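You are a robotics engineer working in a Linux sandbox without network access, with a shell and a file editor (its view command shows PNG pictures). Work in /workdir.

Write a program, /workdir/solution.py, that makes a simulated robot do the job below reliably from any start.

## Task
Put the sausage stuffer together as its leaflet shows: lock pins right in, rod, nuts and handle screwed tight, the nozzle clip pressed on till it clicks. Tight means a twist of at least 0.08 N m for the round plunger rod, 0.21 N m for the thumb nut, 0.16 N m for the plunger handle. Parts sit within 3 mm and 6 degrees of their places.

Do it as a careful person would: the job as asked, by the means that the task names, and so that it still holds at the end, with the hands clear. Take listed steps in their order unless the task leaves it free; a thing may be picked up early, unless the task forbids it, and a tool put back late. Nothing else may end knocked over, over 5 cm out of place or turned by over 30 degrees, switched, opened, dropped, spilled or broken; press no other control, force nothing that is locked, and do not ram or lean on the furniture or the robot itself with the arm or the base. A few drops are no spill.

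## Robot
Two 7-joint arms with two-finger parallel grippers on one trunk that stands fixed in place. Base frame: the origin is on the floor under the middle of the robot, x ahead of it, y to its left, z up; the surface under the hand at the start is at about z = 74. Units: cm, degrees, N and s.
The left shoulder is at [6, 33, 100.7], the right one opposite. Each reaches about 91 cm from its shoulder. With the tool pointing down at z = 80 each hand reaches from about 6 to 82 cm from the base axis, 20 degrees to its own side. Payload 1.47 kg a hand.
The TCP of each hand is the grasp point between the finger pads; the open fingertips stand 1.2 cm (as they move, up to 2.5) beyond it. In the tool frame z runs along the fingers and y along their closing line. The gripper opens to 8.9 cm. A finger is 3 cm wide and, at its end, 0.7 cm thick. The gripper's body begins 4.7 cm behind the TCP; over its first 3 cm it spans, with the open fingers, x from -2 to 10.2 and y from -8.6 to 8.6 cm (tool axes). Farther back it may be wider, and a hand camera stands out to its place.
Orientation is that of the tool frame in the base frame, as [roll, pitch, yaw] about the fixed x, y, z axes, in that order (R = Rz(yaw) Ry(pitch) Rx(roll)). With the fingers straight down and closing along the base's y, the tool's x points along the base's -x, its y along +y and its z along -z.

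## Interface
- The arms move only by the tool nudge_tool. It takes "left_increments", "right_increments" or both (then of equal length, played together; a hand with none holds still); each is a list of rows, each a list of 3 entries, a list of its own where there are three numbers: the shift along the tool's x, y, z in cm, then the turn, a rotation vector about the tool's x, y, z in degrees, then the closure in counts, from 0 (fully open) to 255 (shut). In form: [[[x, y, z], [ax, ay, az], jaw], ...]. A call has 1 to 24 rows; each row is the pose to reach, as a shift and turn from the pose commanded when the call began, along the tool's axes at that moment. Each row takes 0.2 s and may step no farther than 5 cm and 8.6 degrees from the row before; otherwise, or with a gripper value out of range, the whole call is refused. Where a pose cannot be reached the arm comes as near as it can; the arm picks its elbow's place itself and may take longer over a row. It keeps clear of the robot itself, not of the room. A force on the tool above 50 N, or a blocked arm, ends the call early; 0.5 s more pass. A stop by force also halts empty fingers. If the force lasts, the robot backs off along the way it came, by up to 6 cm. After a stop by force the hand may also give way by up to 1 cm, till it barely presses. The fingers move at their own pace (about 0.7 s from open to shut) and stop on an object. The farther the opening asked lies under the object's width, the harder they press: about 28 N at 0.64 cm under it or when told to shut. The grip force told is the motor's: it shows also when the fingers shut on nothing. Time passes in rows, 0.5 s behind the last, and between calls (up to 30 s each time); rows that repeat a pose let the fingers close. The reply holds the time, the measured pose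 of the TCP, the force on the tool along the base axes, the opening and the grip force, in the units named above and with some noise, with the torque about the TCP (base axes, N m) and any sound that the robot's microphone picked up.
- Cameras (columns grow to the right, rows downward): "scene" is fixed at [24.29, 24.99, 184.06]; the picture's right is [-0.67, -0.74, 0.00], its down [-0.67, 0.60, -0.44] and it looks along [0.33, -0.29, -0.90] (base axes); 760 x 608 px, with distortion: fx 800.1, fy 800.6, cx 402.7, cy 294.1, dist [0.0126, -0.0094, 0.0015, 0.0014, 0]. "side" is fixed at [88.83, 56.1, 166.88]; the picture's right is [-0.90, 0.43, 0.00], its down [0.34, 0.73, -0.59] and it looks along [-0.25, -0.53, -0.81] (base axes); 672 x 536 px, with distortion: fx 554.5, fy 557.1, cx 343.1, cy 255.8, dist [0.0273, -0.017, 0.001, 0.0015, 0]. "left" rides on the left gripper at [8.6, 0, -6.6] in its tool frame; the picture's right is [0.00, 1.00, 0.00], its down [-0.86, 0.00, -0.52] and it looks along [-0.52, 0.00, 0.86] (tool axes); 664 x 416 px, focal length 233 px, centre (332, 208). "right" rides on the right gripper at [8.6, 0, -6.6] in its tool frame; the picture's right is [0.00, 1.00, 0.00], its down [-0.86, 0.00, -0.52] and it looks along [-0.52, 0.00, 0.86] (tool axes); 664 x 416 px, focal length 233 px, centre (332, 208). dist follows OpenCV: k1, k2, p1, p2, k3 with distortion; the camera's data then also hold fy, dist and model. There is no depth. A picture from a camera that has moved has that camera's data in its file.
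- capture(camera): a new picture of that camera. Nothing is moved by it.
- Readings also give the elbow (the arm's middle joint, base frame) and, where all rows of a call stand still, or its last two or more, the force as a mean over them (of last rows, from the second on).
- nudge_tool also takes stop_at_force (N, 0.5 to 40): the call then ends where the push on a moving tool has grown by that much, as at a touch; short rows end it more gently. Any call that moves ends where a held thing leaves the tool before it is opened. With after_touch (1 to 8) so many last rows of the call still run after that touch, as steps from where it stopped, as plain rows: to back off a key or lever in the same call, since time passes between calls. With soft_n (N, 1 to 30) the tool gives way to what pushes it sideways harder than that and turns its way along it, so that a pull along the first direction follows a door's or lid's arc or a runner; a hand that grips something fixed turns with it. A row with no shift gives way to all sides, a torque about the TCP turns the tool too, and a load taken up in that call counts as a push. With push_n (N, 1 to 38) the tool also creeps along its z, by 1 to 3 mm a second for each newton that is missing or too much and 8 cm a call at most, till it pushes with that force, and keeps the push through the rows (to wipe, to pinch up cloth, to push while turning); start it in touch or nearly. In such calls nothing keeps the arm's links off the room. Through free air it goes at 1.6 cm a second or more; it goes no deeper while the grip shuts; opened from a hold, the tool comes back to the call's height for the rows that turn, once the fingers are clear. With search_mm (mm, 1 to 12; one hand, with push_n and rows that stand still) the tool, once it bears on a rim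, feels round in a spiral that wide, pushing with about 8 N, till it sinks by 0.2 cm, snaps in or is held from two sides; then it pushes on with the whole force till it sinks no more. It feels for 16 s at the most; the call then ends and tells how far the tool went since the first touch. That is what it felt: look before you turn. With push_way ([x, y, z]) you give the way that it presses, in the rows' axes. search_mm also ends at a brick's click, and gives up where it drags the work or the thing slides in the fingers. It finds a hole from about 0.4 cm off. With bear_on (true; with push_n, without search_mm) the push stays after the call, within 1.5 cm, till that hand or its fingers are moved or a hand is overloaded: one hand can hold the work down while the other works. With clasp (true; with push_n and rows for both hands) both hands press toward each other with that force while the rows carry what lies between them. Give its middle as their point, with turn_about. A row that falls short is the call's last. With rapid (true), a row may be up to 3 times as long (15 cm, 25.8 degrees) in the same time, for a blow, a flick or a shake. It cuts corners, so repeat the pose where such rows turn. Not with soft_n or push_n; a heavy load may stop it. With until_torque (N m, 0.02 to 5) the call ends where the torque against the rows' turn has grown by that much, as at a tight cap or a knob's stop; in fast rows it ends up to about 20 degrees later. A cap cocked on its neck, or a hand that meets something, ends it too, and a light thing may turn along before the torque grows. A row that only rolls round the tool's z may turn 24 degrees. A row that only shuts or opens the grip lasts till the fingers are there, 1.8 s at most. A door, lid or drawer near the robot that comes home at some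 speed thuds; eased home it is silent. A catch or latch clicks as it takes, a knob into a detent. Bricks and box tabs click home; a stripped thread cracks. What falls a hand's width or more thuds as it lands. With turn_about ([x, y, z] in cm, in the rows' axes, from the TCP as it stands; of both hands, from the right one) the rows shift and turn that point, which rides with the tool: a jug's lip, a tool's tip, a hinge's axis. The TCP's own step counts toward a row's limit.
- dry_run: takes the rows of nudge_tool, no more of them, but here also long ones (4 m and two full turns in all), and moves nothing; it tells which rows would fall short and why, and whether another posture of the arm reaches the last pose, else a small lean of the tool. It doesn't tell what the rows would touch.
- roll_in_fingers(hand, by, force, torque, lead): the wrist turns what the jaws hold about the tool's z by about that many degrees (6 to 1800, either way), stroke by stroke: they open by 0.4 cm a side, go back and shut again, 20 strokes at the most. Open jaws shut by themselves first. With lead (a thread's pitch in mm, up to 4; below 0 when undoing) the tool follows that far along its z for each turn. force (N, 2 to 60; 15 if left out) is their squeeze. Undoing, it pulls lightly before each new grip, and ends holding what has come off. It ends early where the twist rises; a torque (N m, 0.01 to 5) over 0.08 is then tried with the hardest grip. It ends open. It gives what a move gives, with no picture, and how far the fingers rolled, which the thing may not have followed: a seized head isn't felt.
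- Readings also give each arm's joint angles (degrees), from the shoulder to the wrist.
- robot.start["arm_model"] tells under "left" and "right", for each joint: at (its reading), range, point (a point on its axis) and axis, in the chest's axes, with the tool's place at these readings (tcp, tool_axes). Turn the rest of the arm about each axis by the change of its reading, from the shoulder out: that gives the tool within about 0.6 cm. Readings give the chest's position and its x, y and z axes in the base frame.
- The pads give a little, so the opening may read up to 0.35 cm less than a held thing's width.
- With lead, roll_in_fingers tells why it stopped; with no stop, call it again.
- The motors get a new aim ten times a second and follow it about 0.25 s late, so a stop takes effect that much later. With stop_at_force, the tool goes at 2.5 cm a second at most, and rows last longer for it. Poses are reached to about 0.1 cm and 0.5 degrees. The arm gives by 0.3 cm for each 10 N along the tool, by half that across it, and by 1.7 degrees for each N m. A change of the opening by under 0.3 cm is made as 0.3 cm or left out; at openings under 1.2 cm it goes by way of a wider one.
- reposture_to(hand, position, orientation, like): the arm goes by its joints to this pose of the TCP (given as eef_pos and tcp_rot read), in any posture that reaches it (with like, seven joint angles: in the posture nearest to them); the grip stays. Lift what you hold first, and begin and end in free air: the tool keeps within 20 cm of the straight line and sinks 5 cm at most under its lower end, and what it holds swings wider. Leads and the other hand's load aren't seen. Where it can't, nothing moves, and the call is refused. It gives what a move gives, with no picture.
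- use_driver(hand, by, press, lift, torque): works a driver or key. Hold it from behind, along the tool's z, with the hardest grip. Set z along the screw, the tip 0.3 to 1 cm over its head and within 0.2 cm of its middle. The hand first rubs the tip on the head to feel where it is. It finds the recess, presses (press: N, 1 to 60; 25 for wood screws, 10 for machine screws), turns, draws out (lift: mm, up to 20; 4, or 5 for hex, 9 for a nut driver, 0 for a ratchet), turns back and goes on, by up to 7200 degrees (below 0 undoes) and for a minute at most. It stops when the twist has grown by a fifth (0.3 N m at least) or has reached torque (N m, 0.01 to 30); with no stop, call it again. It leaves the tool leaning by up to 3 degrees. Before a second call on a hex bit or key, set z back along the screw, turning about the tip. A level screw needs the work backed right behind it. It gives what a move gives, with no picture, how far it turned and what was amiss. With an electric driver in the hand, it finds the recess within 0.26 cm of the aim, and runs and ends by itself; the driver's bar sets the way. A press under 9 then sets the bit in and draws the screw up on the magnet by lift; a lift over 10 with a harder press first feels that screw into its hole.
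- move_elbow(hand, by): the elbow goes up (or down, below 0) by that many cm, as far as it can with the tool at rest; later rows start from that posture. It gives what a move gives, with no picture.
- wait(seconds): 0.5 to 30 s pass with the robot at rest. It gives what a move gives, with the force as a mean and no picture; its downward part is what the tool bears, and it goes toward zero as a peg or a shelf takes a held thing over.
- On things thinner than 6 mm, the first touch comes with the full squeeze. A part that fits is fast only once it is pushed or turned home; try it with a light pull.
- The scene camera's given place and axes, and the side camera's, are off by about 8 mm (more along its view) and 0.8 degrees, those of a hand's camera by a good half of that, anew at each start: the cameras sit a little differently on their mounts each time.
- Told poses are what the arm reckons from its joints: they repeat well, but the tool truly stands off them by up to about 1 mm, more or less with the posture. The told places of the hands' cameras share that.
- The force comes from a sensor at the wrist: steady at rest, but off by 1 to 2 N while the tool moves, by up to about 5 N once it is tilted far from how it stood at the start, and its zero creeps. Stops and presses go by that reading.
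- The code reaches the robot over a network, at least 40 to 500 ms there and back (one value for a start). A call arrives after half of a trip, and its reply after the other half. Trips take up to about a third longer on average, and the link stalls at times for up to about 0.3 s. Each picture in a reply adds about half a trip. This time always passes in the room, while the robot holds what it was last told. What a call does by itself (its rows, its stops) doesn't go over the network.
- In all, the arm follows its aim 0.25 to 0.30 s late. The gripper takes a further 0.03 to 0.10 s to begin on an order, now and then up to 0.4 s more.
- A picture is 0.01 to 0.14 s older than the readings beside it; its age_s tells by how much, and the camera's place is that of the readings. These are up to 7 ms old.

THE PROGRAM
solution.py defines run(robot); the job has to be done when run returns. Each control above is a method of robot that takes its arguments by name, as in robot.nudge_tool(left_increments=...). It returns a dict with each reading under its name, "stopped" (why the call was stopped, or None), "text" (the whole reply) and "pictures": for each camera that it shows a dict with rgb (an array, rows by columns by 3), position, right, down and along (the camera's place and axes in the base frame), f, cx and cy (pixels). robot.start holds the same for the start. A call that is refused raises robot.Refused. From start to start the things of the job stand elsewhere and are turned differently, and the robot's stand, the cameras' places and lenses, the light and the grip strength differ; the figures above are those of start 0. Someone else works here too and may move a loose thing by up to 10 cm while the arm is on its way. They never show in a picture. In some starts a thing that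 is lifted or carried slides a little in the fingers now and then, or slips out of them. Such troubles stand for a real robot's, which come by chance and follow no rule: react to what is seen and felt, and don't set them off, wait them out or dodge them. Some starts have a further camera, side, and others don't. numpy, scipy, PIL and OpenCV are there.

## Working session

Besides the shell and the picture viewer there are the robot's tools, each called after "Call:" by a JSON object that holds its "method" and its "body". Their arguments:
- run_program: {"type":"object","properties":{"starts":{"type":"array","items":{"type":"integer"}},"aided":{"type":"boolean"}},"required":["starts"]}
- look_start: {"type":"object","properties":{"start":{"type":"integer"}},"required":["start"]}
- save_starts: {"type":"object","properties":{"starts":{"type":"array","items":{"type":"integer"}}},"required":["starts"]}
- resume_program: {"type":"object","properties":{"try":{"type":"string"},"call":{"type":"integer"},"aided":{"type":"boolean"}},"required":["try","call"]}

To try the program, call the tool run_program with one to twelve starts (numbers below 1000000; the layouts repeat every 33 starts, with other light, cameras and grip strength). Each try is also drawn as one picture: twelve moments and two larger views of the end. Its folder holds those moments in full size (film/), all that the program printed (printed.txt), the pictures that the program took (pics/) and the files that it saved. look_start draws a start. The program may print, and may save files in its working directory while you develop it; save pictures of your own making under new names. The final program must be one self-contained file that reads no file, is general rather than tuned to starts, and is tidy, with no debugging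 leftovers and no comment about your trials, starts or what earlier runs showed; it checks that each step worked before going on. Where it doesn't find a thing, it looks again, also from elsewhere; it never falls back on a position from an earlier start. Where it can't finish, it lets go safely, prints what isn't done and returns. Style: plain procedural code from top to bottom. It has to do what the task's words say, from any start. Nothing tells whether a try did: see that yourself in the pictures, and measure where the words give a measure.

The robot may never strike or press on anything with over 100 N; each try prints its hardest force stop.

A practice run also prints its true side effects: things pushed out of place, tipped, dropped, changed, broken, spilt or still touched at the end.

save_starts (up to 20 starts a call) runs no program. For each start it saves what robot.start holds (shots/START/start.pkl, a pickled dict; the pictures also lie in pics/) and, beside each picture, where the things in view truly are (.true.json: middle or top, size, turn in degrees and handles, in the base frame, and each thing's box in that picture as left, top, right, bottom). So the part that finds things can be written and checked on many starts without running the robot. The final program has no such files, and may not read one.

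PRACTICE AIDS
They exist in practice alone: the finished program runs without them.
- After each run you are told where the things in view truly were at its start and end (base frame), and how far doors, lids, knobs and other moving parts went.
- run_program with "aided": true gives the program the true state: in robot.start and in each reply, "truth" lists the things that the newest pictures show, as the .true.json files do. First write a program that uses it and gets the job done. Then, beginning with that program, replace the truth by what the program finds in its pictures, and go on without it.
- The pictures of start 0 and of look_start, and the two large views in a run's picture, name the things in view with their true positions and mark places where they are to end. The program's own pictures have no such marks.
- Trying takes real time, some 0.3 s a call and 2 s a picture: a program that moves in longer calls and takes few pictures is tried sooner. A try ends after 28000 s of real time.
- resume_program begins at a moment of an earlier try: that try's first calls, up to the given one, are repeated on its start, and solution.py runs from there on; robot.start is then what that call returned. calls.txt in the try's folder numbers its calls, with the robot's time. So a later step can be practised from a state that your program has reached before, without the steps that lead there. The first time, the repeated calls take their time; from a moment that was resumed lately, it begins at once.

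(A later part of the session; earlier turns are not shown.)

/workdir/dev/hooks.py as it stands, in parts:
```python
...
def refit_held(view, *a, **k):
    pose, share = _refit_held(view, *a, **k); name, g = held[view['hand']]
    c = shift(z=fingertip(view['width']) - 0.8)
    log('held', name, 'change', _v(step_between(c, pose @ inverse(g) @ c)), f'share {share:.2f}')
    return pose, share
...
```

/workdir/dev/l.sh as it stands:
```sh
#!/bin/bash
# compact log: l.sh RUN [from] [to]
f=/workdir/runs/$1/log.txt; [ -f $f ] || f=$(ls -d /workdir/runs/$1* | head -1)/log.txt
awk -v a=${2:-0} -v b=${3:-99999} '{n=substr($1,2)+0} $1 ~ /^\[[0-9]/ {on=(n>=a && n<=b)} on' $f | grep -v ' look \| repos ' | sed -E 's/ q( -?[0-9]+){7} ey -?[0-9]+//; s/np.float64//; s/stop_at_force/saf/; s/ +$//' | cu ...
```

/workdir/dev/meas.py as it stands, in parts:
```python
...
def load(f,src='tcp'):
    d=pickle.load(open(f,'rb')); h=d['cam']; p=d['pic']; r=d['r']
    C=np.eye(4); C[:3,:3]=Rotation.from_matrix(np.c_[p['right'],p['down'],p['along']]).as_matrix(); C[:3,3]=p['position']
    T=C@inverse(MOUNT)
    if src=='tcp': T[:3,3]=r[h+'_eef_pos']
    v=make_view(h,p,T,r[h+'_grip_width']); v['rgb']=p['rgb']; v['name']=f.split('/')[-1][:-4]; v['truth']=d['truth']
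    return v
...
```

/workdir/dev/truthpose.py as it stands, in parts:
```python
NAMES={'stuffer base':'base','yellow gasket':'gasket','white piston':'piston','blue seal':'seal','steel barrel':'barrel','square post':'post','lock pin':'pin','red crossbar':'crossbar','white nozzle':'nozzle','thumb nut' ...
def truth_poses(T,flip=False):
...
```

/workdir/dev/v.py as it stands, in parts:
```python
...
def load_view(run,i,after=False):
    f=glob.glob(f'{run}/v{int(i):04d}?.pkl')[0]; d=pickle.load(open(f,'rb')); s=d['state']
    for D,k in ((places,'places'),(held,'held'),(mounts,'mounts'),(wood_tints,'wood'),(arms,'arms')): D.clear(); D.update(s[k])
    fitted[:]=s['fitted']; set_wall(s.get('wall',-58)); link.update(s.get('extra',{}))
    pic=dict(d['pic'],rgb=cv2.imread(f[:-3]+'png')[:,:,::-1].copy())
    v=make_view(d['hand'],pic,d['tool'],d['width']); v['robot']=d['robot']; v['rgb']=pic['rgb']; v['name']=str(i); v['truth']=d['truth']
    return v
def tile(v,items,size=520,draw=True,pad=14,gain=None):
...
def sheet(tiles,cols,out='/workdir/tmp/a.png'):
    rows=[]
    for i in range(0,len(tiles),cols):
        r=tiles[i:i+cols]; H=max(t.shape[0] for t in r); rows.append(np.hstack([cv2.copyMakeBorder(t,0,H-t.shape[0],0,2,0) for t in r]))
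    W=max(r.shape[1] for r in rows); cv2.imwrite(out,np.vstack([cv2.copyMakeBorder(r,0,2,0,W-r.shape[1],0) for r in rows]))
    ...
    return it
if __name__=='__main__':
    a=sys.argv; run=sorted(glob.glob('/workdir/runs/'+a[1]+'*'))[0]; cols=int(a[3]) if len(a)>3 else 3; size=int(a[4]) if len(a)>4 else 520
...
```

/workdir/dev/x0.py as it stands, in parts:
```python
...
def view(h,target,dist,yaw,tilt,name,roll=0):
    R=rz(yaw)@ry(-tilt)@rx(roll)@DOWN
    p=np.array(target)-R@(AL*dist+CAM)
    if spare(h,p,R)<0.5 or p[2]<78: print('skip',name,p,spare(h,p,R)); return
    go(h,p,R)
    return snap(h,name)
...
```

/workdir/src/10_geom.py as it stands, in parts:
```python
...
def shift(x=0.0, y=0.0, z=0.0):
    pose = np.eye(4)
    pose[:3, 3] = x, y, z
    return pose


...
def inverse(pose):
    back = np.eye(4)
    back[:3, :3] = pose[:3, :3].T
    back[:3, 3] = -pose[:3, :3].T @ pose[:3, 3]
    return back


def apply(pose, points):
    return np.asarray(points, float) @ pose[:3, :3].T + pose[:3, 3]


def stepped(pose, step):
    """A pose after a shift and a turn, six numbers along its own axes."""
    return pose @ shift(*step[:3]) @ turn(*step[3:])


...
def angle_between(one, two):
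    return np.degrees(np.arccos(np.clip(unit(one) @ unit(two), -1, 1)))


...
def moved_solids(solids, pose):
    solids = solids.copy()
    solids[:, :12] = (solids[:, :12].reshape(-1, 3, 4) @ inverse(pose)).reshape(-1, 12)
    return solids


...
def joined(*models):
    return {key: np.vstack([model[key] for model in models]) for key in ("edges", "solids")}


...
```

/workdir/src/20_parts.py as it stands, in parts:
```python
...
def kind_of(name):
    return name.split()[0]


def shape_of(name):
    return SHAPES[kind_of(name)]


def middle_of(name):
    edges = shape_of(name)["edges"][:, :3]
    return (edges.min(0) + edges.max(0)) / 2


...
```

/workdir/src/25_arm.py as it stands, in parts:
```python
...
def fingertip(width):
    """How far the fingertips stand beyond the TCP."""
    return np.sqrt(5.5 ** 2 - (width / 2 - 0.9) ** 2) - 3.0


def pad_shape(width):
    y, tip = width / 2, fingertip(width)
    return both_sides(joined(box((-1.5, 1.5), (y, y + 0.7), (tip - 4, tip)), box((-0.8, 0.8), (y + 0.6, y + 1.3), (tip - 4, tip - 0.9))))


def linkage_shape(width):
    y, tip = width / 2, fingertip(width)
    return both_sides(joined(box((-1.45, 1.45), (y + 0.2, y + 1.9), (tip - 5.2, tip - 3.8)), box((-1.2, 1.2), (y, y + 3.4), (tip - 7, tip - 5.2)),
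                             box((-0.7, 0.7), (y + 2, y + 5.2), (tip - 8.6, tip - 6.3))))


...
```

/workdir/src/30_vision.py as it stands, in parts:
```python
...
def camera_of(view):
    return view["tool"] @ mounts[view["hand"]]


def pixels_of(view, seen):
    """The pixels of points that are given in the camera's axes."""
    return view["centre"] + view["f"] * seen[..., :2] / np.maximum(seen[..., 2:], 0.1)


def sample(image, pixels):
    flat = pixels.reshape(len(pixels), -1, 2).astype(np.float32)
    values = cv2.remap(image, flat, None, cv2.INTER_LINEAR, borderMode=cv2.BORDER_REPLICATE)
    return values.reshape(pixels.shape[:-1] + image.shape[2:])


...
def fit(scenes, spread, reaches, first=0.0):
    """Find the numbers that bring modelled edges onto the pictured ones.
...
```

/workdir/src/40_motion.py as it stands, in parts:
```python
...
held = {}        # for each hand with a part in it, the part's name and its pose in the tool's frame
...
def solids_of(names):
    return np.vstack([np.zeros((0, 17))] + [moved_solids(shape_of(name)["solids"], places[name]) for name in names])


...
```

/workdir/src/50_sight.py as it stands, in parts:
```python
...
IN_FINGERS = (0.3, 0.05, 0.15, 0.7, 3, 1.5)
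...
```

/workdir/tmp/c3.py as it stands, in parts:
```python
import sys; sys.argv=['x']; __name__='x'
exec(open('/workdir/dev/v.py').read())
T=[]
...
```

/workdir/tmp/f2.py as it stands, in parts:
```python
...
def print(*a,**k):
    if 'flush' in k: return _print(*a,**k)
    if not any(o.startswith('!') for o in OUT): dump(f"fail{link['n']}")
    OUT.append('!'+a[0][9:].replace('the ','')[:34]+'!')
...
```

```bash
cd /workdir && W=170 dev/l.sh 038_start15 34 44 | grep -v "judged\|] find" | tail -9 | cut -c1-150; grep "^\[4[34] " runs/038_start27/log.txt | grep repos | cut -c1-170; echo; W=150 dev/l.sh 038_start8 300 330 | grep -v "] grip" | sed -E 's/^\[([0-9]+) [0-9]+s\]/\1/' | head -28
```

```text
[39 119s] nudge r 1r j111  62.41 -8.55 80.56 | -179.9 29.9 95.3 F 0.0 -0.2 0.1 T 0.01 -0.03 -0.03 w 4.99 0.1
[40 122s] nudge r 8r j111 {'saf': 8} 62.63 -10.54 77.09 | -179.9 30.0 95.4 F 0.0 0.0 0.1 T -0.01 -0.03 -0.02 w 4.99 0.0
[41 123s] nudge r 1r j255  62.63 -10.49 77.13 | -179.9 29.9 95.4 F -0.2 0.4 0.3 T -0.03 -0.01 -0.03 w 3.19 28.0
[42 125s] nudge r 4r j255 {'saf': 12} 62.62 -10.50 79.08 | -179.9 29.9 95.3 F 0.2 0.0 0.0 T -0.01 0.03 -0.04 w 0.0 22.9  STOP row 4 (right hand): the 
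[42 125s] LOST crossbar 62.92 -13.79 76.01 | 0.1 0.1 5.3 [('red crossbar', [63.0, -13.8, 74.7], -85.0, 0, [74.0, 75.4])]
[42 125s] PRINT Trouble: the crossbar slipped out of the fingers.
[42 125s] RECOVER (False,) held [] lost ['crossbar']
[43 126s] nudge r 1r j221  62.61 -10.51 79.07 | -179.9 29.9 95.4 F 0.0 0.1 0.0 T -0.03 -0.02 -0.02 w 1.21 0.1
[44 129s] nudge r 7r j221  62.40 -8.00 83.40 | -179.9 29.9 95.4 F -0.1 -0.1 -0.3 T -0.01 -0.03 -0.02 w 1.21 0.1
[44 116s] repos r   54.07 -21.36 86.73 | -179.4 26.5 -70.9 F -0.7 0.2 -0.1 T -0.03 -0.10 -0.05 w 0.0 22.7 q 15 17 -12 114 34 61 54 ey 6 dq 1 STOP stopped (right hand): th

301 held post 1 change -0.33 -0.01 -0.07 -0.18 0.41 0.10 share 0.88
301 machine moved 0.01 0.01 0.02 -0.00 -0.00 0.02 share 0.86
302 nudge l 2r j255 {'saf': 5} 60.74 7.61 94.30 | -179.9 18.5 90.4 F 0.3 0.1 -2.0 T 0.02 0.04 -0.02 w 1.41 28.0
303 held post 1 change -0.08 -0.01 0.03 -0.12 2.23 -0.04 share 0.88
303 machine moved 0.01 0.00 -0.00 -0.00 -0.00 -0.02 share 0.85
304 nudge l 1r j255 {'saf': 5} 60.74 7.77 94.34 | -179.8 20.8 90.4 F 0.0 -0.1 -2.3 T 0.04 0.00 0.00 w 1.41 27.8
305 held post 1 change -0.11 -0.00 0.03 -0.01 -1.31 -0.01 share 0.85
305 machine moved -0.04 0.02 0.01 -0.00 -0.00 0.12 share 0.85
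306 nudge l 1r j255 {'saf': 5} 60.76 7.91 94.32 | -179.7 19.4 90.5 F 0.0 -0.3 -2.2 T 0.07 0.00 -0.01 w 1.41 27.3
307 held post 1 change 0.01 0.00 0.05 -0.05 1.55 0.06 share 0.89
307 machine moved 0.04 -0.02 -0.01 -0.00 -0.00 -0.11 share 0.86
308 nudge l 1r j255 {'saf': 5} 60.75 7.87 94.39 | -179.8 21.0 90.4 F -0.1 -0.2 -2.3 T 0.06 -0.01 0.00 w 1.41 27.9
309 nudge l 1r j255 {'saf': 5} 60.77 7.92 94.35 | -179.8 20.9 90.5 F -0.1 -0.2 -2.4 T 0.05 -0.02 0.00 w 1.41 27.5
309 lined up post 1 err 0.02 0.02 3.99 0.12 -0.11 0.20 [('square post', [60.8, 7.4, 88.9], -90.0, 4, [79.3, 98.4]), ('square post', [60.9, -9.3
310 nudge l 24r j255 {'saf': 4} 60.76 7.89 93.78 | -179.8 20.9 90.4 F 0.1 0.5 -1.5 T 0.00 0.00 -0.01 w 1.41 27.6  STOP row 7 (left hand): force
311 nudge l 2r j255 {'push_n': 8, 'search_mm': 3, 'push_way': [0.3567379993440464, 0.0032609822414638744, 0.9341987828181045]} 60.93 7.77 93.68
312 nudge l 2r j255 {'push_n': 8, 'search_mm': 5, 'push_way': [0.35347484380452154, 0.0048979511824670825, 0.9354312079846298]} 61.24 7.31 93.5
312 PRINT Trouble: the post 1 did not go in.
312 RECOVER (False,) held ['post 1'] lost []
313 nudge l 5r j255 {'saf': 12} 61.23 7.10 95.30 | -179.7 21.1 90.2 F 0.1 0.0 -2.4 T 0.03 0.02 -0.01 w 1.41 28.4
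314 nudge l 1r j255 {'saf': 12} 61.21 7.31 95.54 | -179.3 20.4 90.4 F 0.3 0.1 -2.3 T 0.00 0.03 -0.02 w 1.41 27.5
316 held post 1 change -0.02 0.00 -0.06 0.37 -0.14 -0.67 share 0.95
316 machine moved -0.01 -0.03 0.01 -0.00 -0.00 0.11 share 0.83
317 nudge l 2r j255 {'saf': 5} 60.75 7.90 94.28 | 179.9 21.1 90.0 F -0.1 0.1 -2.1 T 0.03 -0.01 0.00 w 1.41 27.5
318 held post 1 change 0.07 0.00 -0.04 0.02 -0.29 -0.02 share 0.93
318 machine moved 0.01 0.03 0.00 -0.00 -0.00 -0.02 share 0.84
319 nudge l 1r j255 {'saf': 5} 60.76 7.92 94.30 | 179.7 20.6 90.0 F 0.3 0.2 -2.1 T 0.01 0.05 -0.02 w 1.41 28.1
319 lined up post 1 err 0.01 0.07 4.00 -0.02 0.03 0.29 [('square post', [60.8, 7.5, 89.1], -90.0, 3, [79.5, 98.6]), ('square post', [60.9, -9.3
```

```bash
cd /workdir && W=150 dev/l.sh 038_start2 280 316 | grep -v "] grip" | sed -E 's/^\[([0-9]+) [0-9]+s\]/\1/' | grep -v "held post" | head -36; echo; awk '{n=substr($1,2)+0} n>=556 && n<=577' runs/038_start24/log.txt | grep -v " look " | grep "repos\|PRINT\|RECOVER\|grip handle" | tail -14 | cut -c1-190
```

```text
280 nudge l 9r j255 {'saf': 12} 73.43 35.46 94.28 | 180.0 14.9 -87.4 F 0.4 0.2 -2.2 T -0.04 0.04 0.00 w 1.41 28.1
282 REFUSED reposture_to it found no way there; nothing moved
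285 machine moved 0.03 -0.05 0.04 -0.00 0.00 0.23 share 0.85
286 nudge l 2r j255 {'saf': 5} 57.28 14.39 93.95 | -179.9 18.5 93.6 F 0.2 -0.1 -2.3 T 0.04 0.05 -0.02 w 1.41 27.8
287 machine moved -0.02 0.03 0.00 -0.00 0.00 -0.01 share 0.85
288 nudge l 1r j255 {'saf': 5} 57.30 14.64 93.74 | -179.7 19.6 93.7 F 0.5 0.4 -2.2 T -0.04 0.02 -0.01 w 1.41 27.6
288 lined up post 1 err -0.01 -0.06 4.01 -0.01 -0.00 0.14 [('square post', [57.3, 13.9, 88.5], 94.0, 4, [78.9, 98.1]), ('square post', [58.3, -
289 nudge l 24r j255 {'saf': 4} 57.29 14.61 93.74 | -179.7 19.5 93.7 F 0.2 0.8 -2.2 T -0.05 0.02 -0.01 w 1.41 27.7  STOP row 3 (left hand): for
290 nudge l 2r j255 {'push_n': 8, 'search_mm': 3, 'push_way': [0.3338068592411424, 0.004935636806174425, 0.9426285695929663]} 57.34 14.84 92.56
291 nudge l 2r j255 {'push_n': 8, 'search_mm': 5, 'push_way': [0.3305143927211254, 0.001647242625304879, 0.9437995140896813]} 57.34 14.46 91.96
291 PRINT Trouble: the post 1 did not go in.
291 RECOVER (False,) held ['post 1'] lost []
292 nudge l 7r j255 {'saf': 12} 57.36 14.51 95.13 | -179.3 18.4 93.1 F 0.0 0.2 -2.6 T -0.01 0.00 0.00 w 1.41 28.1
293 nudge l 1r j255 {'saf': 12} 57.36 14.48 95.01 | -179.3 18.4 93.1 F 0.1 0.2 -2.6 T 0.00 0.01 0.00 w 1.41 28.2
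295 machine moved 0.02 -0.02 -0.00 -0.00 0.00 0.01 share 0.85
296 nudge l 2r j255 {'saf': 5} 57.33 14.59 93.66 | -179.6 20.2 93.8 F -0.1 0.7 -2.5 T 0.00 -0.01 0.00 w 1.41 27.6
297 machine moved 0.01 0.02 -0.01 -0.00 0.00 0.01 share 0.85
298 nudge l 1r j255 {'saf': 5} 57.33 14.54 93.66 | -179.7 20.0 93.6 F 0.2 0.3 -1.4 T 0.01 0.04 0.00 w 1.41 28.3
298 lined up post 1 err -0.03 -0.00 4.02 -0.12 0.07 -0.08 [('square post', [57.3, 14.0, 88.3], 94.0, 5, [78.7, 97.9]), ('square post', [58.3, -
299 nudge l 24r j255 {'saf': 4} 57.32 14.55 93.66 | -179.6 20.0 93.6 F 0.0 0.2 -1.9 T 0.04 0.04 -0.01 w 1.41 27.6  STOP row 3 (left hand): forc
300 nudge l 2r j255 {'push_n': 8, 'search_mm': 3, 'push_way': [0.3420201433260023, 0.006560238815709506, 0.9396697211392637]} 57.27 14.38 93.55
301 nudge l 2r j255 {'push_n': 8, 'search_mm': 5, 'push_way': [0.34037955021338395, -0.004923314594208994, 0.9402752377734622]} 56.97 14.52 91.
301 PRINT Trouble: the post 1 did not go in.
301 RECOVER (True,) held ['post 1'] lost []
302 nudge l 7r j255 {'saf': 12} 57.00 14.56 94.98 | 178.4 21.5 92.7 F 0.3 0.4 -2.5 T -0.04 0.04 -0.03 w 1.41 28.0
303 nudge l 1r j255 {'saf': 12} 57.00 14.52 94.90 | 178.4 21.5 92.8 F 0.2 0.4 -2.4 T -0.02 0.04 -0.02 w 1.41 27.6
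309 nudge l 3r j255 {'saf': 5} 35.98 2.21 88.79 | 179.6 20.8 -90.7 F 0.2 -0.3 -1.8 T 0.00 0.03 0.00 w 1.41 27.9
310 nudge l 5r j255 {'saf': 3} 36.02 2.17 88.80 | 179.6 20.8 -90.6 F 0.4 -0.1 -2.2 T 0.01 0.04 0.01 w 1.41 28.0  STOP row 2 (left hand): force 
311 nudge l 1r j180  36.02 2.18 88.82 | 179.6 20.7 -90.6 F 0.3 0.1 0.3 T -0.01 0.03 0.01 w 2.65 0.1
312 nudge l 7r j180  36.01 0.41 93.46 | 179.6 20.7 -90.7 F 0.2 0.0 0.7 T -0.03 0.02 -0.01 w 2.65 0.0
313 refit post 1 35.97 3.04 73.99 | 0.0 0.0 0.1 moved -0.03 0.04 -0.01 share 0.90
314 nudge l 1r j0  36.04 0.40 93.47 | 179.6 20.7 -90.6 F -0.1 0.1 0.4 T -0.03 -0.02 -0.02 w 8.88 0.0

[557 1056s] grip handle None cpu 0.5
[557 1056s] grip handle ('left', '62.35 26.03 76.66 | 180.0 0.0 -109.0', np.float64(0.01)) cpu 0.1
[558 1089s] repos r   34.00 -27.02 104.00 | 179.9 -0.2 -0.2 F 0.1 -0.1 -0.4 T 0.00 0.01 0.00 w 4.09 0.1 q 8 -39 3 138 2 80 10 ey 6 dq 0  
[560 1094s] repos l   62.34 26.00 81.68 | -179.9 0.0 -108.8 F -0.5 0.3 -0.9 T -0.06 -0.04 -0.02 w 5.01 0.1 q 7 29 0 104 -0 47 -102 ey 75 dq 0  
[567 1106s] repos l   47.92 27.19 79.06 | 180.0 0.1 17.7 F -0.8 0.4 -1.3 T -0.06 -0.11 -0.03 w 3.19 28.1 q 8 10 -0 138 0 32 26 ey 76 dq 2  
[573 1114s] grip handle None cpu 0.8
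[573 1114s] grip handle ('right', '43.82 25.83 76.94 | 180.0 15.0 -162.0', np.float64(3.05)) cpu 1.1
[574 1118s] repos l   34.00 31.02 104.08 | -179.9 -0.3 0.1 F -0.7 0.0 -0.6 T -0.01 -0.06 -0.01 w 4.45 0.0 q 4 -40 0 139 0 80 4 ey 79 dq 0  
[575 1119s] PRINT Trouble: the right arm cannot reach where it should go.
[575 1119s] RECOVER (False,) held [] lost []
[575 1119s] grip handle None cpu 0.8
[575 1119s] grip handle ('right', '43.82 25.83 76.94 | 180.0 15.0 -162.0', np.float64(3.05)) cpu 1.0
[576 1122s] PRINT Trouble: the right arm cannot reach where it should go.
[576 1122s] RECOVER (True,) held [] lost []
```

```bash
cd /workdir && cat dev/lib.py; cat dev/v.py | head -30; sed -n 1,152p src/30_vision.py | grep -n "def " ; ls runs/038_start8/v02[89]* runs/038_start8/v03[01]* | grep png | xargs -n1 basename | tr '\n' ' '; grep -h "held post\|refit post\|lined up post" runs/038_start8/log.txt | cut -c1-150 | head -22
```

```text
import sys,pickle,glob,json,time,os
sys.path.insert(0,'/workdir/dev')
for f in sorted(glob.glob('/workdir/src/*.py')): exec(compile(open(f).read(),f,'exec'))
np.set_printoptions(precision=2,suppress=True,linewidth=170)
def load_cp(f):
    s=pickle.load(open(glob.glob(f)[0],'rb'))
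    for D,k in ((places,'places'),(held,'held'),(mounts,'mounts'),(wood_tints,'wood'),(arms,'arms')): D.clear(); D.update(s[k])
    fitted[:]=s['fitted']; set_wall(s.get('wall',-58)); link.update(s.get('extra',{}))
def who(tool,width,without=()):
    r=sorted((round(float(hand_gap(solids_of([n]),tool,width)),2),n) for n in places if n not in without)
    return r[:2]
# usage: v.py RUN "ids" [cols] [size] [names for overlay/crop, comma separated; '-' none] [raw]
exec(open('/workdir/dev/lib.py').read())
def load_view(run,i,after=False):
    f=glob.glob(f'{run}/v{int(i):04d}?.pkl')[0]; d=pickle.load(open(f,'rb')); s=d['state']
    for D,k in ((places,'places'),(held,'held'),(mounts,'mounts'),(wood_tints,'wood'),(arms,'arms')): D.clear(); D.update(s[k])
    fitted[:]=s['fitted']; set_wall(s.get('wall',-58)); link.update(s.get('extra',{}))
    pic=dict(d['pic'],rgb=cv2.imread(f[:-3]+'png')[:,:,::-1].copy())
    v=make_view(d['hand'],pic,d['tool'],d['width']); v['robot']=d['robot']; v['rgb']=pic['rgb']; v['name']=str(i); v['truth']=d['truth']
    return v
def tile(v,items,size=520,draw=True,pad=14,gain=None):
    E=[outline(v,m,p,o) for m,p,o in items]; E=[e for e in E if len(e['pixels'])>2]
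    if E:
        px=np.vstack([e['pixels'] for e in E]); lo=px.min(0)-pad; hi=px.max(0)+pad
    else: lo=np.zeros(2); hi=np.array([664,416.])
    s=size/max(hi-lo); M=np.array([[s,0,-lo[0]*s],[0,s,-lo[1]*s]])
    im=cv2.warpAffine(v['rgb'][:,:,::-1],M,(int((hi-lo)[0]*s),int((hi-lo)[1]*s)),flags=cv2.INTER_CUBIC)
    im=(255*(im/255.*(gain or min(2.5,215/np.percentile(im,98)))).clip(0,1)**0.8).astype(np.uint8)
    for e in E if draw else ():
        miss,cl=match_edges(v,e,2)
        for q,m,c in zip(e['pixels'],miss,cl): cv2.circle(im,tuple(((q-lo)*s*4).astype(int)),5,(0,255,0) if abs(m)<1 and c>0.25 else (255,0,255),-1,cv2.LINE_AA,2)
    if v['tool'][0,0]<0.3: im=im[::-1,::-1].copy()
    cv2.putText(im,v['name'],(4,16),0,0.5,(0,255,255),1); return im
def sheet(tiles,cols,out='/workdir/tmp/a.png'):
    rows=[]
    for i in range(0,len(tiles),cols):
        r=tiles[i:i+cols]; H=max(t.shape[0] for t in r); rows.append(np.hstack([cv2.copyMakeBorder(t,0,H-t.shape[0],0,2,0) for t in r]))
    W=max(r.shape[1] for r in rows); cv2.imwrite(out,np.vstack([cv2.copyMakeBorder(r,0,2,0,W-r.shape[1],0) for r in rows]))
def items_of(v,names):
    it=[]
    fingers=moved_solids(joined(pad_shape(v['width']),linkage_shape(v['width']))['solids'],v['tool'])
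11:def tints(rgb):
17:def learn_wood(hand, picture):
27:def colour_maps(hand, rgb):
43:def make_view(hand, picture, tool, width):
50:def camera_of(view):
54:def pixels_of(view, seen):
59:def sample(image, pixels):
65:def outline(view, model, pose, others, camera=None, thin=1):
98:def match_edges(view, edge, reach):
120:def fit(scenes, spread, reaches, first=0.0):
v0281l.png v0283l.png v0289l.png v0294l.png v0299l.png v0301l.png v0303l.png v0305l.png v0307l.png v0316l.png v0318l.png [271 509s] refit post 2 72.90 14.90 74.81 | 0.0 -0.0 -1.9 moved 0.05 -0.05 -0.00 share 0.82
[276 515s] held post 2 change -0.05 -0.02 0.10 -0.32 0.50 0.28 share 0.92
[281 521s] held post 2 change -0.03 -0.00 0.02 0.04 0.20 -0.09 share 0.92
[283 522s] held post 2 change -0.01 0.00 0.01 0.00 0.02 0.02 share 0.92
[284 524s] lined up post 2 err -0.08 -0.01 4.02 -0.16 0.32 -0.17 [('square post', [73.2, 25.0, 84.3], -92.0, 0, [74.8, 93.9]), ('square post', [60.7, 
[289 534s] refit post 2 60.72 -9.23 75.45 | 0.1 0.5 0.6 moved 0.01 -0.02 -0.00 share 0.87
[294 543s] refit post 1 73.08 24.76 74.85 | 0.0 -0.0 -1.7 moved -0.04 -0.20 0.00 share 0.82
[299 550s] held post 1 change 0.18 0.01 0.01 0.08 3.14 0.01 share 0.81
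[301 552s] held post 1 change -0.33 -0.01 -0.07 -0.18 0.41 0.10 share 0.88
[303 554s] held post 1 change -0.08 -0.01 0.03 -0.12 2.23 -0.04 share 0.88
[305 555s] held post 1 change -0.11 -0.00 0.03 -0.01 -1.31 -0.01 share 0.85
[307 556s] held post 1 change 0.01 0.00 0.05 -0.05 1.55 0.06 share 0.89
[309 558s] lined up post 1 err 0.02 0.02 3.99 0.12 -0.11 0.20 [('square post', [60.8, 7.4, 88.9], -90.0, 4, [79.3, 98.4]), ('square post', [60.9, -9.3
[316 597s] held post 1 change -0.02 0.00 -0.06 0.37 -0.14 -0.67 share 0.95
[318 598s] held post 1 change 0.07 0.00 -0.04 0.02 -0.29 -0.02 share 0.93
[319 600s] lined up post 1 err 0.01 0.07 4.00 -0.02 0.03 0.29 [('square post', [60.8, 7.5, 89.1], -90.0, 3, [79.5, 98.6]), ('square post', [60.9, -9.3
[325 614s] refit post 1 60.76 7.31 75.38 | 0.2 -0.0 2.4 moved 0.02 0.07 -0.10 share 0.88
```

```bash
cd /workdir && sed -n 62,152p src/30_vision.py
```

```text
    return values.reshape(pixels.shape[:-1] + image.shape[2:])


def outline(view, model, pose, others, camera=None, thin=1):
    """The model's edge points that the camera can see, with their outward normals in the picture."""
    into_camera = inverse(camera_of(view) if camera is None else camera) @ pose
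    eye = inverse(into_camera)[:3, 3]
    edges = model["edges"][::thin]
    sight = unit(eye - edges[:, :3])
    first, second = (edges[:, 6:9] * sight).sum(1), (edges[:, 9:12] * sight).sum(1)
    smooth = ~edges[:, 6:12].any(1)
    rim = smooth | ((first > 0) != (second > 0))
    keep = rim | ((np.minimum(first, second) > 0.15) & (edges[:, 12] < 0.12))
    edges, sight, rim, smooth = edges[keep], sight[keep], rim[keep], smooth[keep]
    faces = edges[:, 6:9] + edges[:, 9:12]
    out = unit(np.cross(edges[:, 3:6], sight))
    out[(out * faces).sum(1) < 0] *= -1
    square = np.cross(edges[:, 3:6], np.cross(eye - edges[:, :3], edges[:, 3:6]))
    lean = np.minimum(edges[:, 12:13] / np.linalg.norm(square, axis=1, keepdims=True), 0.99)
    out = np.sqrt(1 - lean ** 2) * out + lean * unit(square)
    points = edges[:, :3] + edges[:, 12:13] * np.where(rim[:, None], out, unit(faces))
    seen = apply(into_camera, points)
    pixels = pixels_of(view, seen)
    along = pixels_of(view, apply(into_camera, points + 0.01 * edges[:, 3:6])) - pixels
    normals = unit(along[:, ::-1] * (1, -1))
    normals[(normals * (pixels_of(view, apply(into_camera, points + 0.01 * out)) - pixels)).sum(1) < 0] *= -1
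    keep = (seen[:, 2] > 1) & (pixels > 4).all(1) & (pixels < np.array(view["shades"].shape[1::-1]) - 5).all(1)
    keep &= np.linalg.norm(np.cross(edges[:, 3:6], sight), axis=1) > 0.25
    keep[keep] = ~hidden(model["solids"], eye, points[keep] + 0.03 * sight[keep])
    keep[keep] = ~hidden(moved_solids(others, inverse(pose)), eye, points[keep] + 0.2 * sight[keep], margin=-0.03)
    free = rim.copy()
    free[keep] &= ~hidden(model["solids"], eye, points[keep] + 0.12 * out[keep], beyond=3)
    return {"points": points[keep], "pixels": pixels[keep], "normals": normals[keep], "free": free[keep],
            "colour": np.where(free, edges[:, 13], STEEL)[keep].astype(int)}


def match_edges(view, edge, reach):
    """For each edge point, where along its normal the picture has an edge, and how clear that is."""
    offsets = np.arange(-reach - 2, reach + 2.1, 0.5)
    across = edge["normals"][:, None, ::-1] * (1, -1)
    line = edge["pixels"][:, None] + offsets[:, None] * edge["normals"][:, None]
    shades = sum(sample(view["shades"], line + side * across) for side in (-1.2, 0, 1.2)) / 3
    slope = np.linalg.norm(shades[:, 2:] - shades[:, :-2], axis=2)
    peak = (slope[:, 3:-3] >= slope[:, 2:-4]) & (slope[:, 3:-3] > slope[:, 4:-2])
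    sharp = slope[:, 3:-3] - 0.35 * (slope[:, :-6] + slope[:, 6:])
    clear = np.maximum(sharp, 0) / (shades[:, 4:-4, 0] + 12)
    clear = clear / (clear + 0.06)
    for colour in set(edge["colour"]) - {STEEL}:
        rows = edge["colour"] == colour
        likeness = sample(np.ascontiguousarray(view["colours"][..., colour]), line[rows])
        clear[rows] *= 0.3 + 0.9 * np.clip(likeness[:, :-8] - likeness[:, 8:], -0.2, 0.8)
    best = (peak * clear * np.exp(-0.5 * (offsets[4:-4] / reach) ** 2)).argmax(1)
    rows = np.arange(len(best))
    before, at, after = (slope[rows, best + k] for k in (2, 3, 4))
    fine = np.clip(0.25 * (after - before) / np.maximum(2 * at - before - after, 1e-6), -0.25, 0.25)
    return offsets[4:-4][best] + fine, (peak * clear)[rows, best]


def fit(scenes, spread, reaches, first=0.0):
    """Find the numbers that bring modelled edges onto the pictured ones.

    scenes(numbers) lists (view, camera, model, pose, other solids); the numbers are expected
    within their spread of zero. Returns them, the share of edges met, and their count.
    """
    spread = np.asarray(spread, float)
    numbers, share, count = first + np.zeros(len(spread)), 0.0, 0
    for reach in reaches:
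        now = scenes(numbers)
        nudged = [scenes(numbers + 1e-3 * row) for row in np.eye(len(spread))]
        slopes, misses, weights = [], [], []
        for index, (view, camera, model, pose, others) in enumerate(now):
            edge = outline(view, model, pose, others, camera)
            if len(edge["points"]) < 4:
                continue
            miss, clear = match_edges(view, edge, reach)
            moves = [pixels_of(view, apply(inverse(scene[index][1]) @ scene[index][3], edge["points"])) - edge["pixels"]
                     for scene in nudged]
            slopes.append((np.array(moves) * edge["normals"]).sum(2).T / 1e-3)
            misses.append(miss)
            weights.append(clear ** 2)
        if not slopes:
            return numbers, 0.0, 0
        slopes, misses, weights = np.vstack(slopes), np.hstack(misses), np.hstack(weights)
        step = np.zeros(len(spread))
        for scale in np.linspace(reach, max(0.5, reach / 5), 5):
            trust = weights / (1 + ((misses - slopes @ step) / scale) ** 2) ** 2
            step = np.linalg.solve((slopes.T * trust) @ slopes + np.diag(spread ** -2), slopes.T @ (trust * misses) - numbers / spread ** 2)
        numbers = numbers + step
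        share = np.mean(ramp(np.sqrt(weights), 0.15, 0.5) * ramp(abs(misses - slopes @ step), 1.6, 0.8))
        count = len(misses)
    return numbers, share, count
```

```bash
cd /workdir && cat > tmp/p1.py <<'EOF'
import sys
src=open('/workdir/dev/v.py').read().split("if __name__")[0]
src=src[:src.index("def items_of")]
exec(src)
tiles=[]
for run,ids in (('runs/038_start8',(283,299,301,307,318)),('runs/038_start2',(281,287,297))):
  for i in ids:
    try: v=load_view(run,i)
    except Exception as e: print(i,e); continue
    name,g=held[v['hand']]; P=v['tool']@g
    t=min([t for t in v['truth'] if 'post' in t['name']],key=lambda t:np.linalg.norm(np.array(t['centre'])-apply(P,middle_of(name))))
    g2,s=refit_held(v); P2=v['tool']@g2
    print(i,'prior tilt %.1f'%angle_between(P[:3,2],Z),P[:2,2],'fit tilt %.1f'%angle_between(P2[:3,2],Z),P2[:2,2],'mid',apply(P2,middle_of(name)),'truth',t['centre'],t['tilt'],'pitch',v['tool'][:3,2], 'grip z %.1f'%inverse(g)[2,3], 'share %.2f'%s)
    if i in (283,307,297):
        fingers=moved_solids(joined(pad_shape(v['width']),linkage_shape(v['width']))['solids'],v['tool'])
        tiles.append(tile(v,[(shape_of(name),P2,fingers)],420,pad=25))
print([k for k in t]); sheet(tiles,3)
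EOF
python3 tmp/p1.py
```

```text
283 prior tilt 0.4 [0.01 0.  ] fit tilt 0.4 [0.01 0.  ] mid [60.83 -9.17 89.  ] truth [60.7, -9.2, 89.1] 1 pitch [ 0.27 -0.01 -0.96] grip z 16.3 share 0.92
299 prior tilt 0.1 [0. 0.] fit tilt 3.1 [ 0.   -0.05] mid [73.1  25.13 88.72] truth [73.2, 25.0, 88.7] 0 pitch [-0.01 -0.26 -0.97] grip z 15.0 share 0.81
301 prior tilt 0.1 [ 0. -0.] fit tilt 0.5 [-0.   -0.01] mid [60.71  6.88 90.51] truth [60.8, 7.0, 90.3] 3 pitch [-0.   -0.31 -0.95] grip z 15.0 share 0.88
307 prior tilt 0.0 [0. 0.] fit tilt 1.5 [-0.   -0.03] mid [60.75  7.31 88.94] truth [60.8, 7.4, 88.9] 4 pitch [-0.   -0.33 -0.94] grip z 14.9 share 0.89
318 prior tilt 0.4 [0.   0.01] fit tilt 0.7 [0.   0.01] mid [60.73  7.18 88.99] truth [60.8, 7.5, 89.1] 3 pitch [ 0.   -0.36 -0.93] grip z 14.8 share 0.93
281 prior tilt 0.0 [-0.  0.] fit tilt 3.2 [0.   0.06] mid [73.4  35.91 89.2 ] truth [73.5, 35.5, 88.8] 0 pitch [-0.01  0.26 -0.97] grip z 15.0 share 0.90
287 prior tilt 0.2 [-0.  0.] fit tilt 1.1 [-0.   -0.02] mid [57.33 13.54 89.17] truth [57.3, 13.9, 88.5] 4 pitch [ 0.02 -0.32 -0.95] grip z 14.5 share 0.91
297 prior tilt 0.2 [-0. -0.] fit tilt 0.1 [-0. -0.] mid [57.38 13.67 88.98] truth [57.3, 14.0, 88.3] 5 pitch [ 0.02 -0.34 -0.94] grip z 14.2 share 0.92
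['name', 'centre', 'size', 'yaw', 'tilt', 'foot_top_z']
```

View /workdir/tmp/a.png

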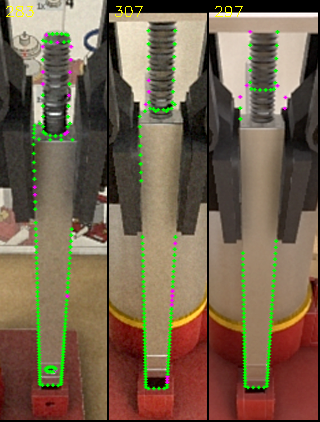

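```bash
cd /workdir && cat > tmp/p2.py <<'EOF'
src=open('/workdir/dev/v.py').read(); exec(src[:src.index("def items_of")])
for run,i in (('runs/038_start8',283),('runs/038_start8',299),('runs/038_start2',281)):
    v=load_view(run,i); name,g=held[v['hand']]; P=v['tool']@g
    eye=apply(inverse(P),camera_of(v)[:3,3]); ax=int(abs(eye[1])>abs(eye[0])); 
    zs=np.arange(-1,4,0.2); pts=np.zeros((len(zs),3)); pts[:,2]=zs; pts[:,ax]=0.7*np.sign(eye[ax]); pts[:,1-ax]=0.45
    px=pixels_of(v,apply(inverse(camera_of(v))@P,pts)); print(i,'eye',eye,'px/cm',np.linalg.norm(px[0]-px[5]).round(1)); print(' '.join(f'{z:.1f}:{s:.0f}' for z,s in zip(zs,sample(v['shades'],px)[:,0])))
EOF
python3 tmp/p2.py; sed -n 84,168p src/10_geom.py
```

```text
283 eye [-10.68   0.28  20.46] px/cm 5.0
-1.0:27 -0.8:26 -0.6:13 -0.4:4 -0.2:2 -0.0:11 0.2:35 0.4:38 0.6:35 0.8:35 1.0:50 1.2:59 1.4:43 1.6:40 1.8:43 2.0:42 2.2:46 2.4:47 2.6:48 2.8:57 3.0:51 3.2:49 3.4:50 3.6:50 3.8:50
299 eye [ 0.24 10.42 19.27] px/cm 5.3
-1.0:7 -0.8:4 -0.6:7 -0.4:24 -0.2:45 -0.0:53 0.2:53 0.4:52 0.6:56 0.8:66 1.0:57 1.2:54 1.4:54 1.6:56 1.8:58 2.0:57 2.2:55 2.4:61 2.6:75 2.8:59 3.0:57 3.2:58 3.4:58 3.6:58 3.8:59
281 eye [ -0.25 -10.33  19.45] px/cm 5.2
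-1.0:4 -0.8:4 -0.6:3 -0.4:4 -0.2:18 -0.0:46 0.2:49 0.4:47 0.6:47 0.8:48 1.0:50 1.2:52 1.4:50 1.6:50 1.8:51 2.0:52 2.2:53 2.4:53 2.6:53 2.8:52 3.0:51 3.2:51 3.4:50 3.6:50 3.8:50
# A solid is a row of its inverse pose, half sizes, outer radius and bore radius.

STEEL, RED, YELLOW, BLUE, BLACK, WHITE = range(6)
EDGE_STEP = 0.3


def edge_rows(place, tangent, first, second, radius, colour):
    rows = np.zeros((len(place), 14))
    rows[:, 0:3], rows[:, 3:6], rows[:, 6:9], rows[:, 9:12] = place, tangent, first, second
    rows[:, 12], rows[:, 13] = radius, colour
    return rows


def straight_edge(start, end, first, second, radius, colour):
    start, end = np.array(start, float), np.array(end, float)
    count = max(2, int(np.linalg.norm(end - start) / EDGE_STEP))
    share = (np.arange(count)[:, None] + 0.5) / count
    radius = np.interp(share[:, 0], (0, 1), np.broadcast_to(radius, 2))
    return edge_rows(start + share * (end - start), unit(end - start), first, second, radius, colour)


def round_edge(radius, height, first, second, colour):
    """A circle about z between two faces whose normals rise from the outward direction by these angles."""
    count = max(14, int(2 * np.pi * radius / EDGE_STEP))
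    angle = np.arange(count) * 2 * np.pi / count
    out = np.c_[np.cos(angle), np.sin(angle), np.zeros(count)]
    normals = [np.cos(rise) * out + np.sin(rise) * Z for rise in np.radians([first, second])]
    return edge_rows(radius * out + height * Z, np.cross(Z, out), *normals, 0, colour)


def shape(edges, middle=None, half=None, radius=99.0, bore=0.0):
    solids = np.zeros((0, 17))
    if half is not None:
        solids = np.r_[shift(*-np.array(middle, float))[:3].ravel(), half, radius, bore][None]
    return {"edges": np.vstack(edges) if edges else np.zeros((0, 14)), "solids": solids}


def box(xs, ys, zs, colour=None, bevel=0.0):
    """A box between these limits. Without a colour it only takes up room."""
    limits = np.sort(np.array([xs, ys, zs], float))
    middle, half = limits.mean(1), np.diff(limits)[:, 0] / 2
    edges = []
    for along, one, two in itertools.product(range(3) if colour is not None else (), (-1, 1), (-1, 1)):
        axes = np.roll(np.eye(3), -along, 0) * [[1], [one], [two]]
        corner, reach = middle + (axes[1] + axes[2]) * (half - bevel), axes[0] * (half - bevel)
        edges.append(straight_edge(corner - reach, corner + reach, axes[1], axes[2], bevel, colour))
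    return shape(edges, middle, half - 0.3 * bevel)


def tube(radius, low, high, colour=None, bore=0.0, top=None, chamfer=0.0):
    """A cylinder about z; with top, a cone that ends at that radius."""
    top, neck = radius if top is None else top, high - chamfer
    edges = []
    if colour is not None:
        edges = [round_edge(radius, low, 0, -90, colour), round_edge(top, neck, 0, 45 if chamfer else 90, colour),
                 straight_edge(low * Z, neck * Z, 0, 0, (radius, top), colour), straight_edge(neck * Z, low * Z, 0, 0, (top, radius), colour)]
        edges += [round_edge(top - chamfer, high, 45, 90, colour)] if chamfer else []
        edges += [round_edge(bore, low, 180, -90, colour), round_edge(bore, high, 180, 90, colour)] if bore else []
    least = min(radius, top)
    body = shape(edges, (low + neck) / 2 * Z, (least, least, (neck - low) / 2), least, bore)
    return joined(body, tube(top - chamfer, neck - chamfer, high, bore=bore)) if chamfer else body


def hexagon(flats, low, high, colour):
    """A six-sided prism about z with two corners on the y axis."""
    edges = []
    for angle in range(0, 360, 60):
        spin, side = turn(z=angle), flats / 2 / np.sqrt(3)
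        face, next_face = spin[:3, 0], turn(z=angle + 60)[:3, 0]
        a, b, c, d = apply(spin, [(flats / 2, y, z) for z in (low, high) for y in (-side, side)])
        edges += [straight_edge(a, b, face, (0, 0, -1), 0, colour), straight_edge(c, d, face, (0, 0, 1), 0, colour),
                  straight_edge(b, d, face, next_face, 0, colour)]
    return shape(edges, (0, 0, (low + high) / 2), (flats / 2, flats / 2, (high - low) / 2), flats / 2)


def spot(radius, height=0.0, face=1):
    """The rim of a hole or a round mark on a face that looks along face * z."""
    return shape([round_edge(radius, height, 90 * face, 90 * face, STEEL)])


def patch(xs, ys, height):
    """The rim of a square hole or a label on a face that looks along z."""
    corners = [(xs[i], ys[j], height) for i, j in ((0, 0), (1, 0), (1, 1), (0, 1))]
    return shape([straight_edge(corners[k - 1], corners[k], (0, 0, 1), (0, 0, 1), 0, STEEL) for k in range(4)])
```

```bash
cd /workdir && cat > tmp/p3.py <<'EOF'
src=open('/workdir/dev/v.py').read(); exec(src[:src.index("def items_of")])
import re,collections
W={'post':'square post','rod':'round plunger rod','crossbar':'red crossbar','pin':'lock pin','barrel':'steel barrel','nut':'thumb nut','handle':'plunger handle'}
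def fit_pose2(model, pose, views, others, spread, frame, tries, doubt, firm):
    blinds = [np.vstack([others, view["robot"]]) for view in views]
    spread = np.array(spread) + 1e-5
    changed=lambda numbers: stepped(frame, numbers) @ np.linalg.inv(frame) @ pose
    scenes=lambda numbers: [(view, camera_of(view), model, changed(numbers), blind) for view, blind in zip(views, blinds)]
    results = [fit(scenes, spread/firm, (5, 3, 2, 2))]
    for first in np.random.default_rng(0).normal(size=(tries - 1, 6)):
        results.append(fit(scenes, spread/firm, (14, 10, 7, 5, 3, 2, 2), first * spread * (len(results) > 1)))
    most = max(count for _, _, count in results) + 1
    return [(lambda r:(changed(r[0]),r[1]))(max(results, key=lambda result: result[1] * min(1.0, 1.5 * result[2] / most) - d * np.linalg.norm(result[0] / spread))) for d in [doubt]][0]
def rh(view,grip,name,spread,tries,doubt,firm):
    tool=view['tool']; fingers = moved_solids(joined(pad_shape(view["width"]), linkage_shape(view["width"]))["solids"], tool)
    pose, share = fit_pose2(shape_of(name), tool @ grip, [dict(view, robot=fingers)], solids_of(places), spread, tool @ shift(z=fingertip(view["width"]) - 0.8), tries,doubt,firm)
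    return inverse(tool) @ pose, share
kind=sys.argv[1]; V=eval(sys.argv[2]); res=collections.defaultdict(list)
for run in sorted(glob.glob('runs/038_*')):
    last=None
    for f in sorted(glob.glob(run+'/v*.pkl')):
        d=pickle.load(open(f,'rb')); h=d['state']['held'].get(d['hand'])
        if not h or kind_of(h[0])!=kind or not d['truth']: last=None; continue
        v=load_view(run,int(f[-9:-5])); name=h[0]
        if last!=(name,d['hand']): G={k:h[1] for k in V}; last=(name,d['hand'])
        ts=[t for t in v['truth'] if t['name']==W[kind]]
        for k in V:
            G[k],s=rh(v,G[k],name,IN_FINGERS,8,*k); P=v['tool']@G[k]; m=apply(P,middle_of(name))
            if not ts: continue
            t=min(ts,key=lambda t:np.linalg.norm(np.array(t['centre'])-m)); e=m-t['centre']
            if np.linalg.norm(e)<3: res[k].append([np.hypot(*e[:2]),abs(e[2]),abs(angle_between(P[:3,2],Z)-t['tilt']) if kind!='pin' else 0,s])
for k,r in res.items():
    r=np.array(r); print(kind,k,len(r),'mean',r.mean(0),'p90',np.percentile(r,90,axis=0),'max',r.max(0))
EOF
(OMP_NUM_THREADS=1 python3 tmp/p3.py post "[(0.004,1),(0.03,1),(0.03,3),(0.03,6)]" &  OMP_NUM_THREADS=1 python3 tmp/p3.py rod "[(0.004,1),(0.03,1),(0.03,3)]"; OMP_NUM_THREADS=1 python3 tmp/p3.py handle "[(0.004,1),(0.03,1),(0.03,3)]"; wait)
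```

```text
rod (0.004, 1) 38 mean [0.12 0.07 0.83 0.79] p90 [0.24 0.14 2.1  0.87] max [0.47 0.64 2.98 0.91]
rod (0.03, 1) 38 mean [0.12 0.07 0.79 0.79] p90 [0.22 0.14 1.95 0.87] max [0.47 0.64 2.98 0.91]
rod (0.03, 3) 38 mean [0.15 0.07 0.62 0.74] p90 [0.35 0.13 1.41 0.86] max [0.46 0.79 2.72 0.89]
post (0.004, 1) 58 mean [0.2  0.18 1.46 0.89] p90 [0.37 0.44 3.08 0.95] max [0.53 0.68 4.92 1.  ]
post (0.03, 1) 58 mean [0.16 0.11 0.81 0.89] p90 [0.25 0.24 1.43 0.95] max [0.37 0.51 3.29 1.  ]
post (0.03, 3) 58 mean [0.13 0.06 0.55 0.86] p90 [0.2  0.13 0.96 0.92] max [0.43 0.18 1.53 0.99]
post (0.03, 6) 58 mean [0.13 0.06 0.56 0.83] p90 [0.28 0.11 0.88 0.9 ] max [0.41 0.29 2.7  0.95]
handle (0.004, 1) 50 mean [0.27 0.16 1.62 0.58] p90 [0.61 0.55 2.83 0.66] max [ 1.11  0.89 13.88  0.78]
handle (0.03, 1) 50 mean [0.21 0.2  1.51 0.56] p90 [0.36 0.75 2.11 0.66] max [ 0.67  1.07 21.41  0.78]
handle (0.03, 3) 50 mean [0.2  0.22 1.21 0.52] p90 [0.34 0.86 1.97 0.66] max [ 0.64  1.15 20.09  0.79]
```

```bash
cd /workdir && (for k in pin crossbar; do OMP_NUM_THREADS=1 python3 tmp/p3.py $k "[(0.004,1),(0.016,2),(0.036,3)]"; done & for k in barrel nut post; do OMP_NUM_THREADS=1 python3 tmp/p3.py $k "[(0.004,1),(0.016,2),(0.036,3)]"; done; wait) | sort
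```

```text
barrel (0.004, 1) 25 mean [0.1  0.07 0.21 0.91] p90 [0.21 0.12 0.37 0.96] max [0.29 0.2  0.48 0.96]
barrel (0.016, 2) 25 mean [0.1  0.07 0.21 0.91] p90 [0.21 0.12 0.41 0.96] max [0.29 0.2  0.48 0.96]
barrel (0.036, 3) 25 mean [0.1  0.07 0.2  0.91] p90 [0.21 0.12 0.36 0.96] max [0.29 0.2  0.59 0.96]
crossbar (0.004, 1) 21 mean [0.09 0.09 0.16 0.84] p90 [0.14 0.15 0.3  0.92] max [0.18 0.17 0.37 0.96]
crossbar (0.016, 2) 21 mean [0.08 0.08 0.19 0.84] p90 [0.13 0.15 0.3  0.92] max [0.18 0.17 0.61 0.96]
crossbar (0.036, 3) 21 mean [0.08 0.09 0.23 0.84] p90 [0.12 0.15 0.35 0.92] max [0.17 0.21 1.09 0.96]
nut (0.004, 1) 46 mean [0.13 0.09 0.52 0.84] p90 [0.22 0.18 0.92 0.92] max [0.3  0.27 1.58 0.94]
nut (0.016, 2) 46 mean [0.11 0.06 0.56 0.84] p90 [0.19 0.14 0.86 0.91] max [0.25 0.22 1.98 0.93]
nut (0.036, 3) 46 mean [0.1  0.05 0.51 0.83] p90 [0.17 0.13 0.89 0.91] max [0.23 0.21 1.62 0.93]
pin (0.004, 1) 64 mean [0.1  0.07 0.   0.82] p90 [0.2  0.12 0.   0.92] max [0.27 0.16 0.   0.96]
pin (0.016, 2) 64 mean [0.08 0.05 0.   0.8 ] p90 [0.16 0.09 0.   0.93] max [0.24 0.13 0.   0.96]
pin (0.036, 3) 64 mean [0.08 0.04 0.   0.79] p90 [0.14 0.07 0.   0.93] max [0.2  0.12 0.   0.96]
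post (0.004, 1) 58 mean [0.2  0.18 1.46 0.89] p90 [0.37 0.44 3.08 0.95] max [0.53 0.68 4.92 1.  ]
post (0.016, 2) 58 mean [0.15 0.07 0.77 0.88] p90 [0.23 0.12 1.38 0.94] max [0.4  0.18 2.37 1.  ]
post (0.036, 3) 58 mean [0.13 0.07 0.53 0.86] p90 [0.2  0.13 0.87 0.92] max [0.43 0.24 1.53 0.99]
```

```bash
cd /workdir && W=150 dev/l.sh 038_start24 557 630 | grep -v "judged\|] find\|nudge" | uniq | sed -E 's/^\[([0-9]+) [0-9]+s\]/\1/' | head -40; grep "find handle" runs/038_start24/log.txt | head -2
```

```text
557 machine moved -0.07 -0.06 -0.00 -0.00 0.00 0.05 share 0.75
557 refit nut 2 61.50 -5.67 93.34 | 0.1 -0.1 -3.1 moved 0.07 0.02 0.01 share 0.88
557 CHECKPOINT handle
557 grip handle None cpu 0.4
557 grip handle ('left', '39.00 21.00 77.60 | 180.0 0.0 90.0', (0.46)) cpu 0.2
557 grip handle ('left', '48.00 30.00 77.60 | 180.0 0.0 -90.0', (0.41)) cpu 0.1
557 grip handle ('left', '57.00 27.00 77.60 | 180.0 0.0 90.0', (0.42)) cpu 0.1
557 grip handle ('left', '54.00 24.00 77.60 | 180.0 0.0 -54.0', (0.43)) cpu 0.1
557 grip handle ('left', '48.00 30.00 77.60 | 180.0 0.0 126.0', (0.41)) cpu 0.1
557 grip handle ('left', '39.00 15.00 77.60 | 180.0 0.0 -54.0', (0.73)) cpu 0.2
557 grip handle ('left', '48.00 27.00 77.60 | 180.0 0.0 -18.0', (0.42)) cpu 0.1
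557 grip handle ('left', '57.00 24.00 77.60 | 180.0 0.0 -18.0', (0.42)) cpu 0.1
557 grip handle ('left', '39.00 27.00 77.60 | 180.0 0.0 -18.0', (0.54)) cpu 0.2
557 grip handle ('left', '48.00 27.00 77.60 | 180.0 0.0 18.0', (0.42)) cpu 0.1
557 grip handle ('left', '39.00 24.00 77.60 | 180.0 0.0 18.0', (2.42)) cpu 0.3
557 grip handle ('left', '57.00 27.00 77.60 | 180.0 0.0 18.0', (0.42)) cpu 0.1
557 grip handle ('left', '42.00 24.00 77.60 | -180.0 0.0 -126.0', (0.44)) cpu 0.1
557 grip handle ('left', '48.00 30.00 77.60 | -180.0 0.0 -126.0', (0.41)) cpu 0.1
557 grip handle ('left', '57.00 27.00 77.60 | -180.0 0.0 -126.0', (0.42)) cpu 0.1
557 grip handle None cpu 0.4
557 grip handle None cpu 0.5
557 grip handle None cpu 0.6
557 grip handle None cpu 0.9
557 grip handle None cpu 0.7
557 grip handle None cpu 0.4
557 grip handle None cpu 0.5
557 grip handle None cpu 0.7
557 grip handle None cpu 0.8
557 grip handle None cpu 0.6
557 grip handle None cpu 0.9
557 grip handle None cpu 0.7
557 grip handle None cpu 0.5
557 grip handle None cpu 0.4
557 grip handle None cpu 1.0
557 grip handle None cpu 0.6
557 grip handle None cpu 0.8
557 grip handle None cpu 0.7
557 grip handle None cpu 1.0
557 grip handle None cpu 0.7
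557 grip handle None cpu 0.6
[21 41s] find handle 60.86 26.54 75.10 | 19.0 90.0 0.0 cpu 16
[813 1542s] find handle 62.08 2.64 96.37 | 0.0 -0.0 62.7 cpu 11
```

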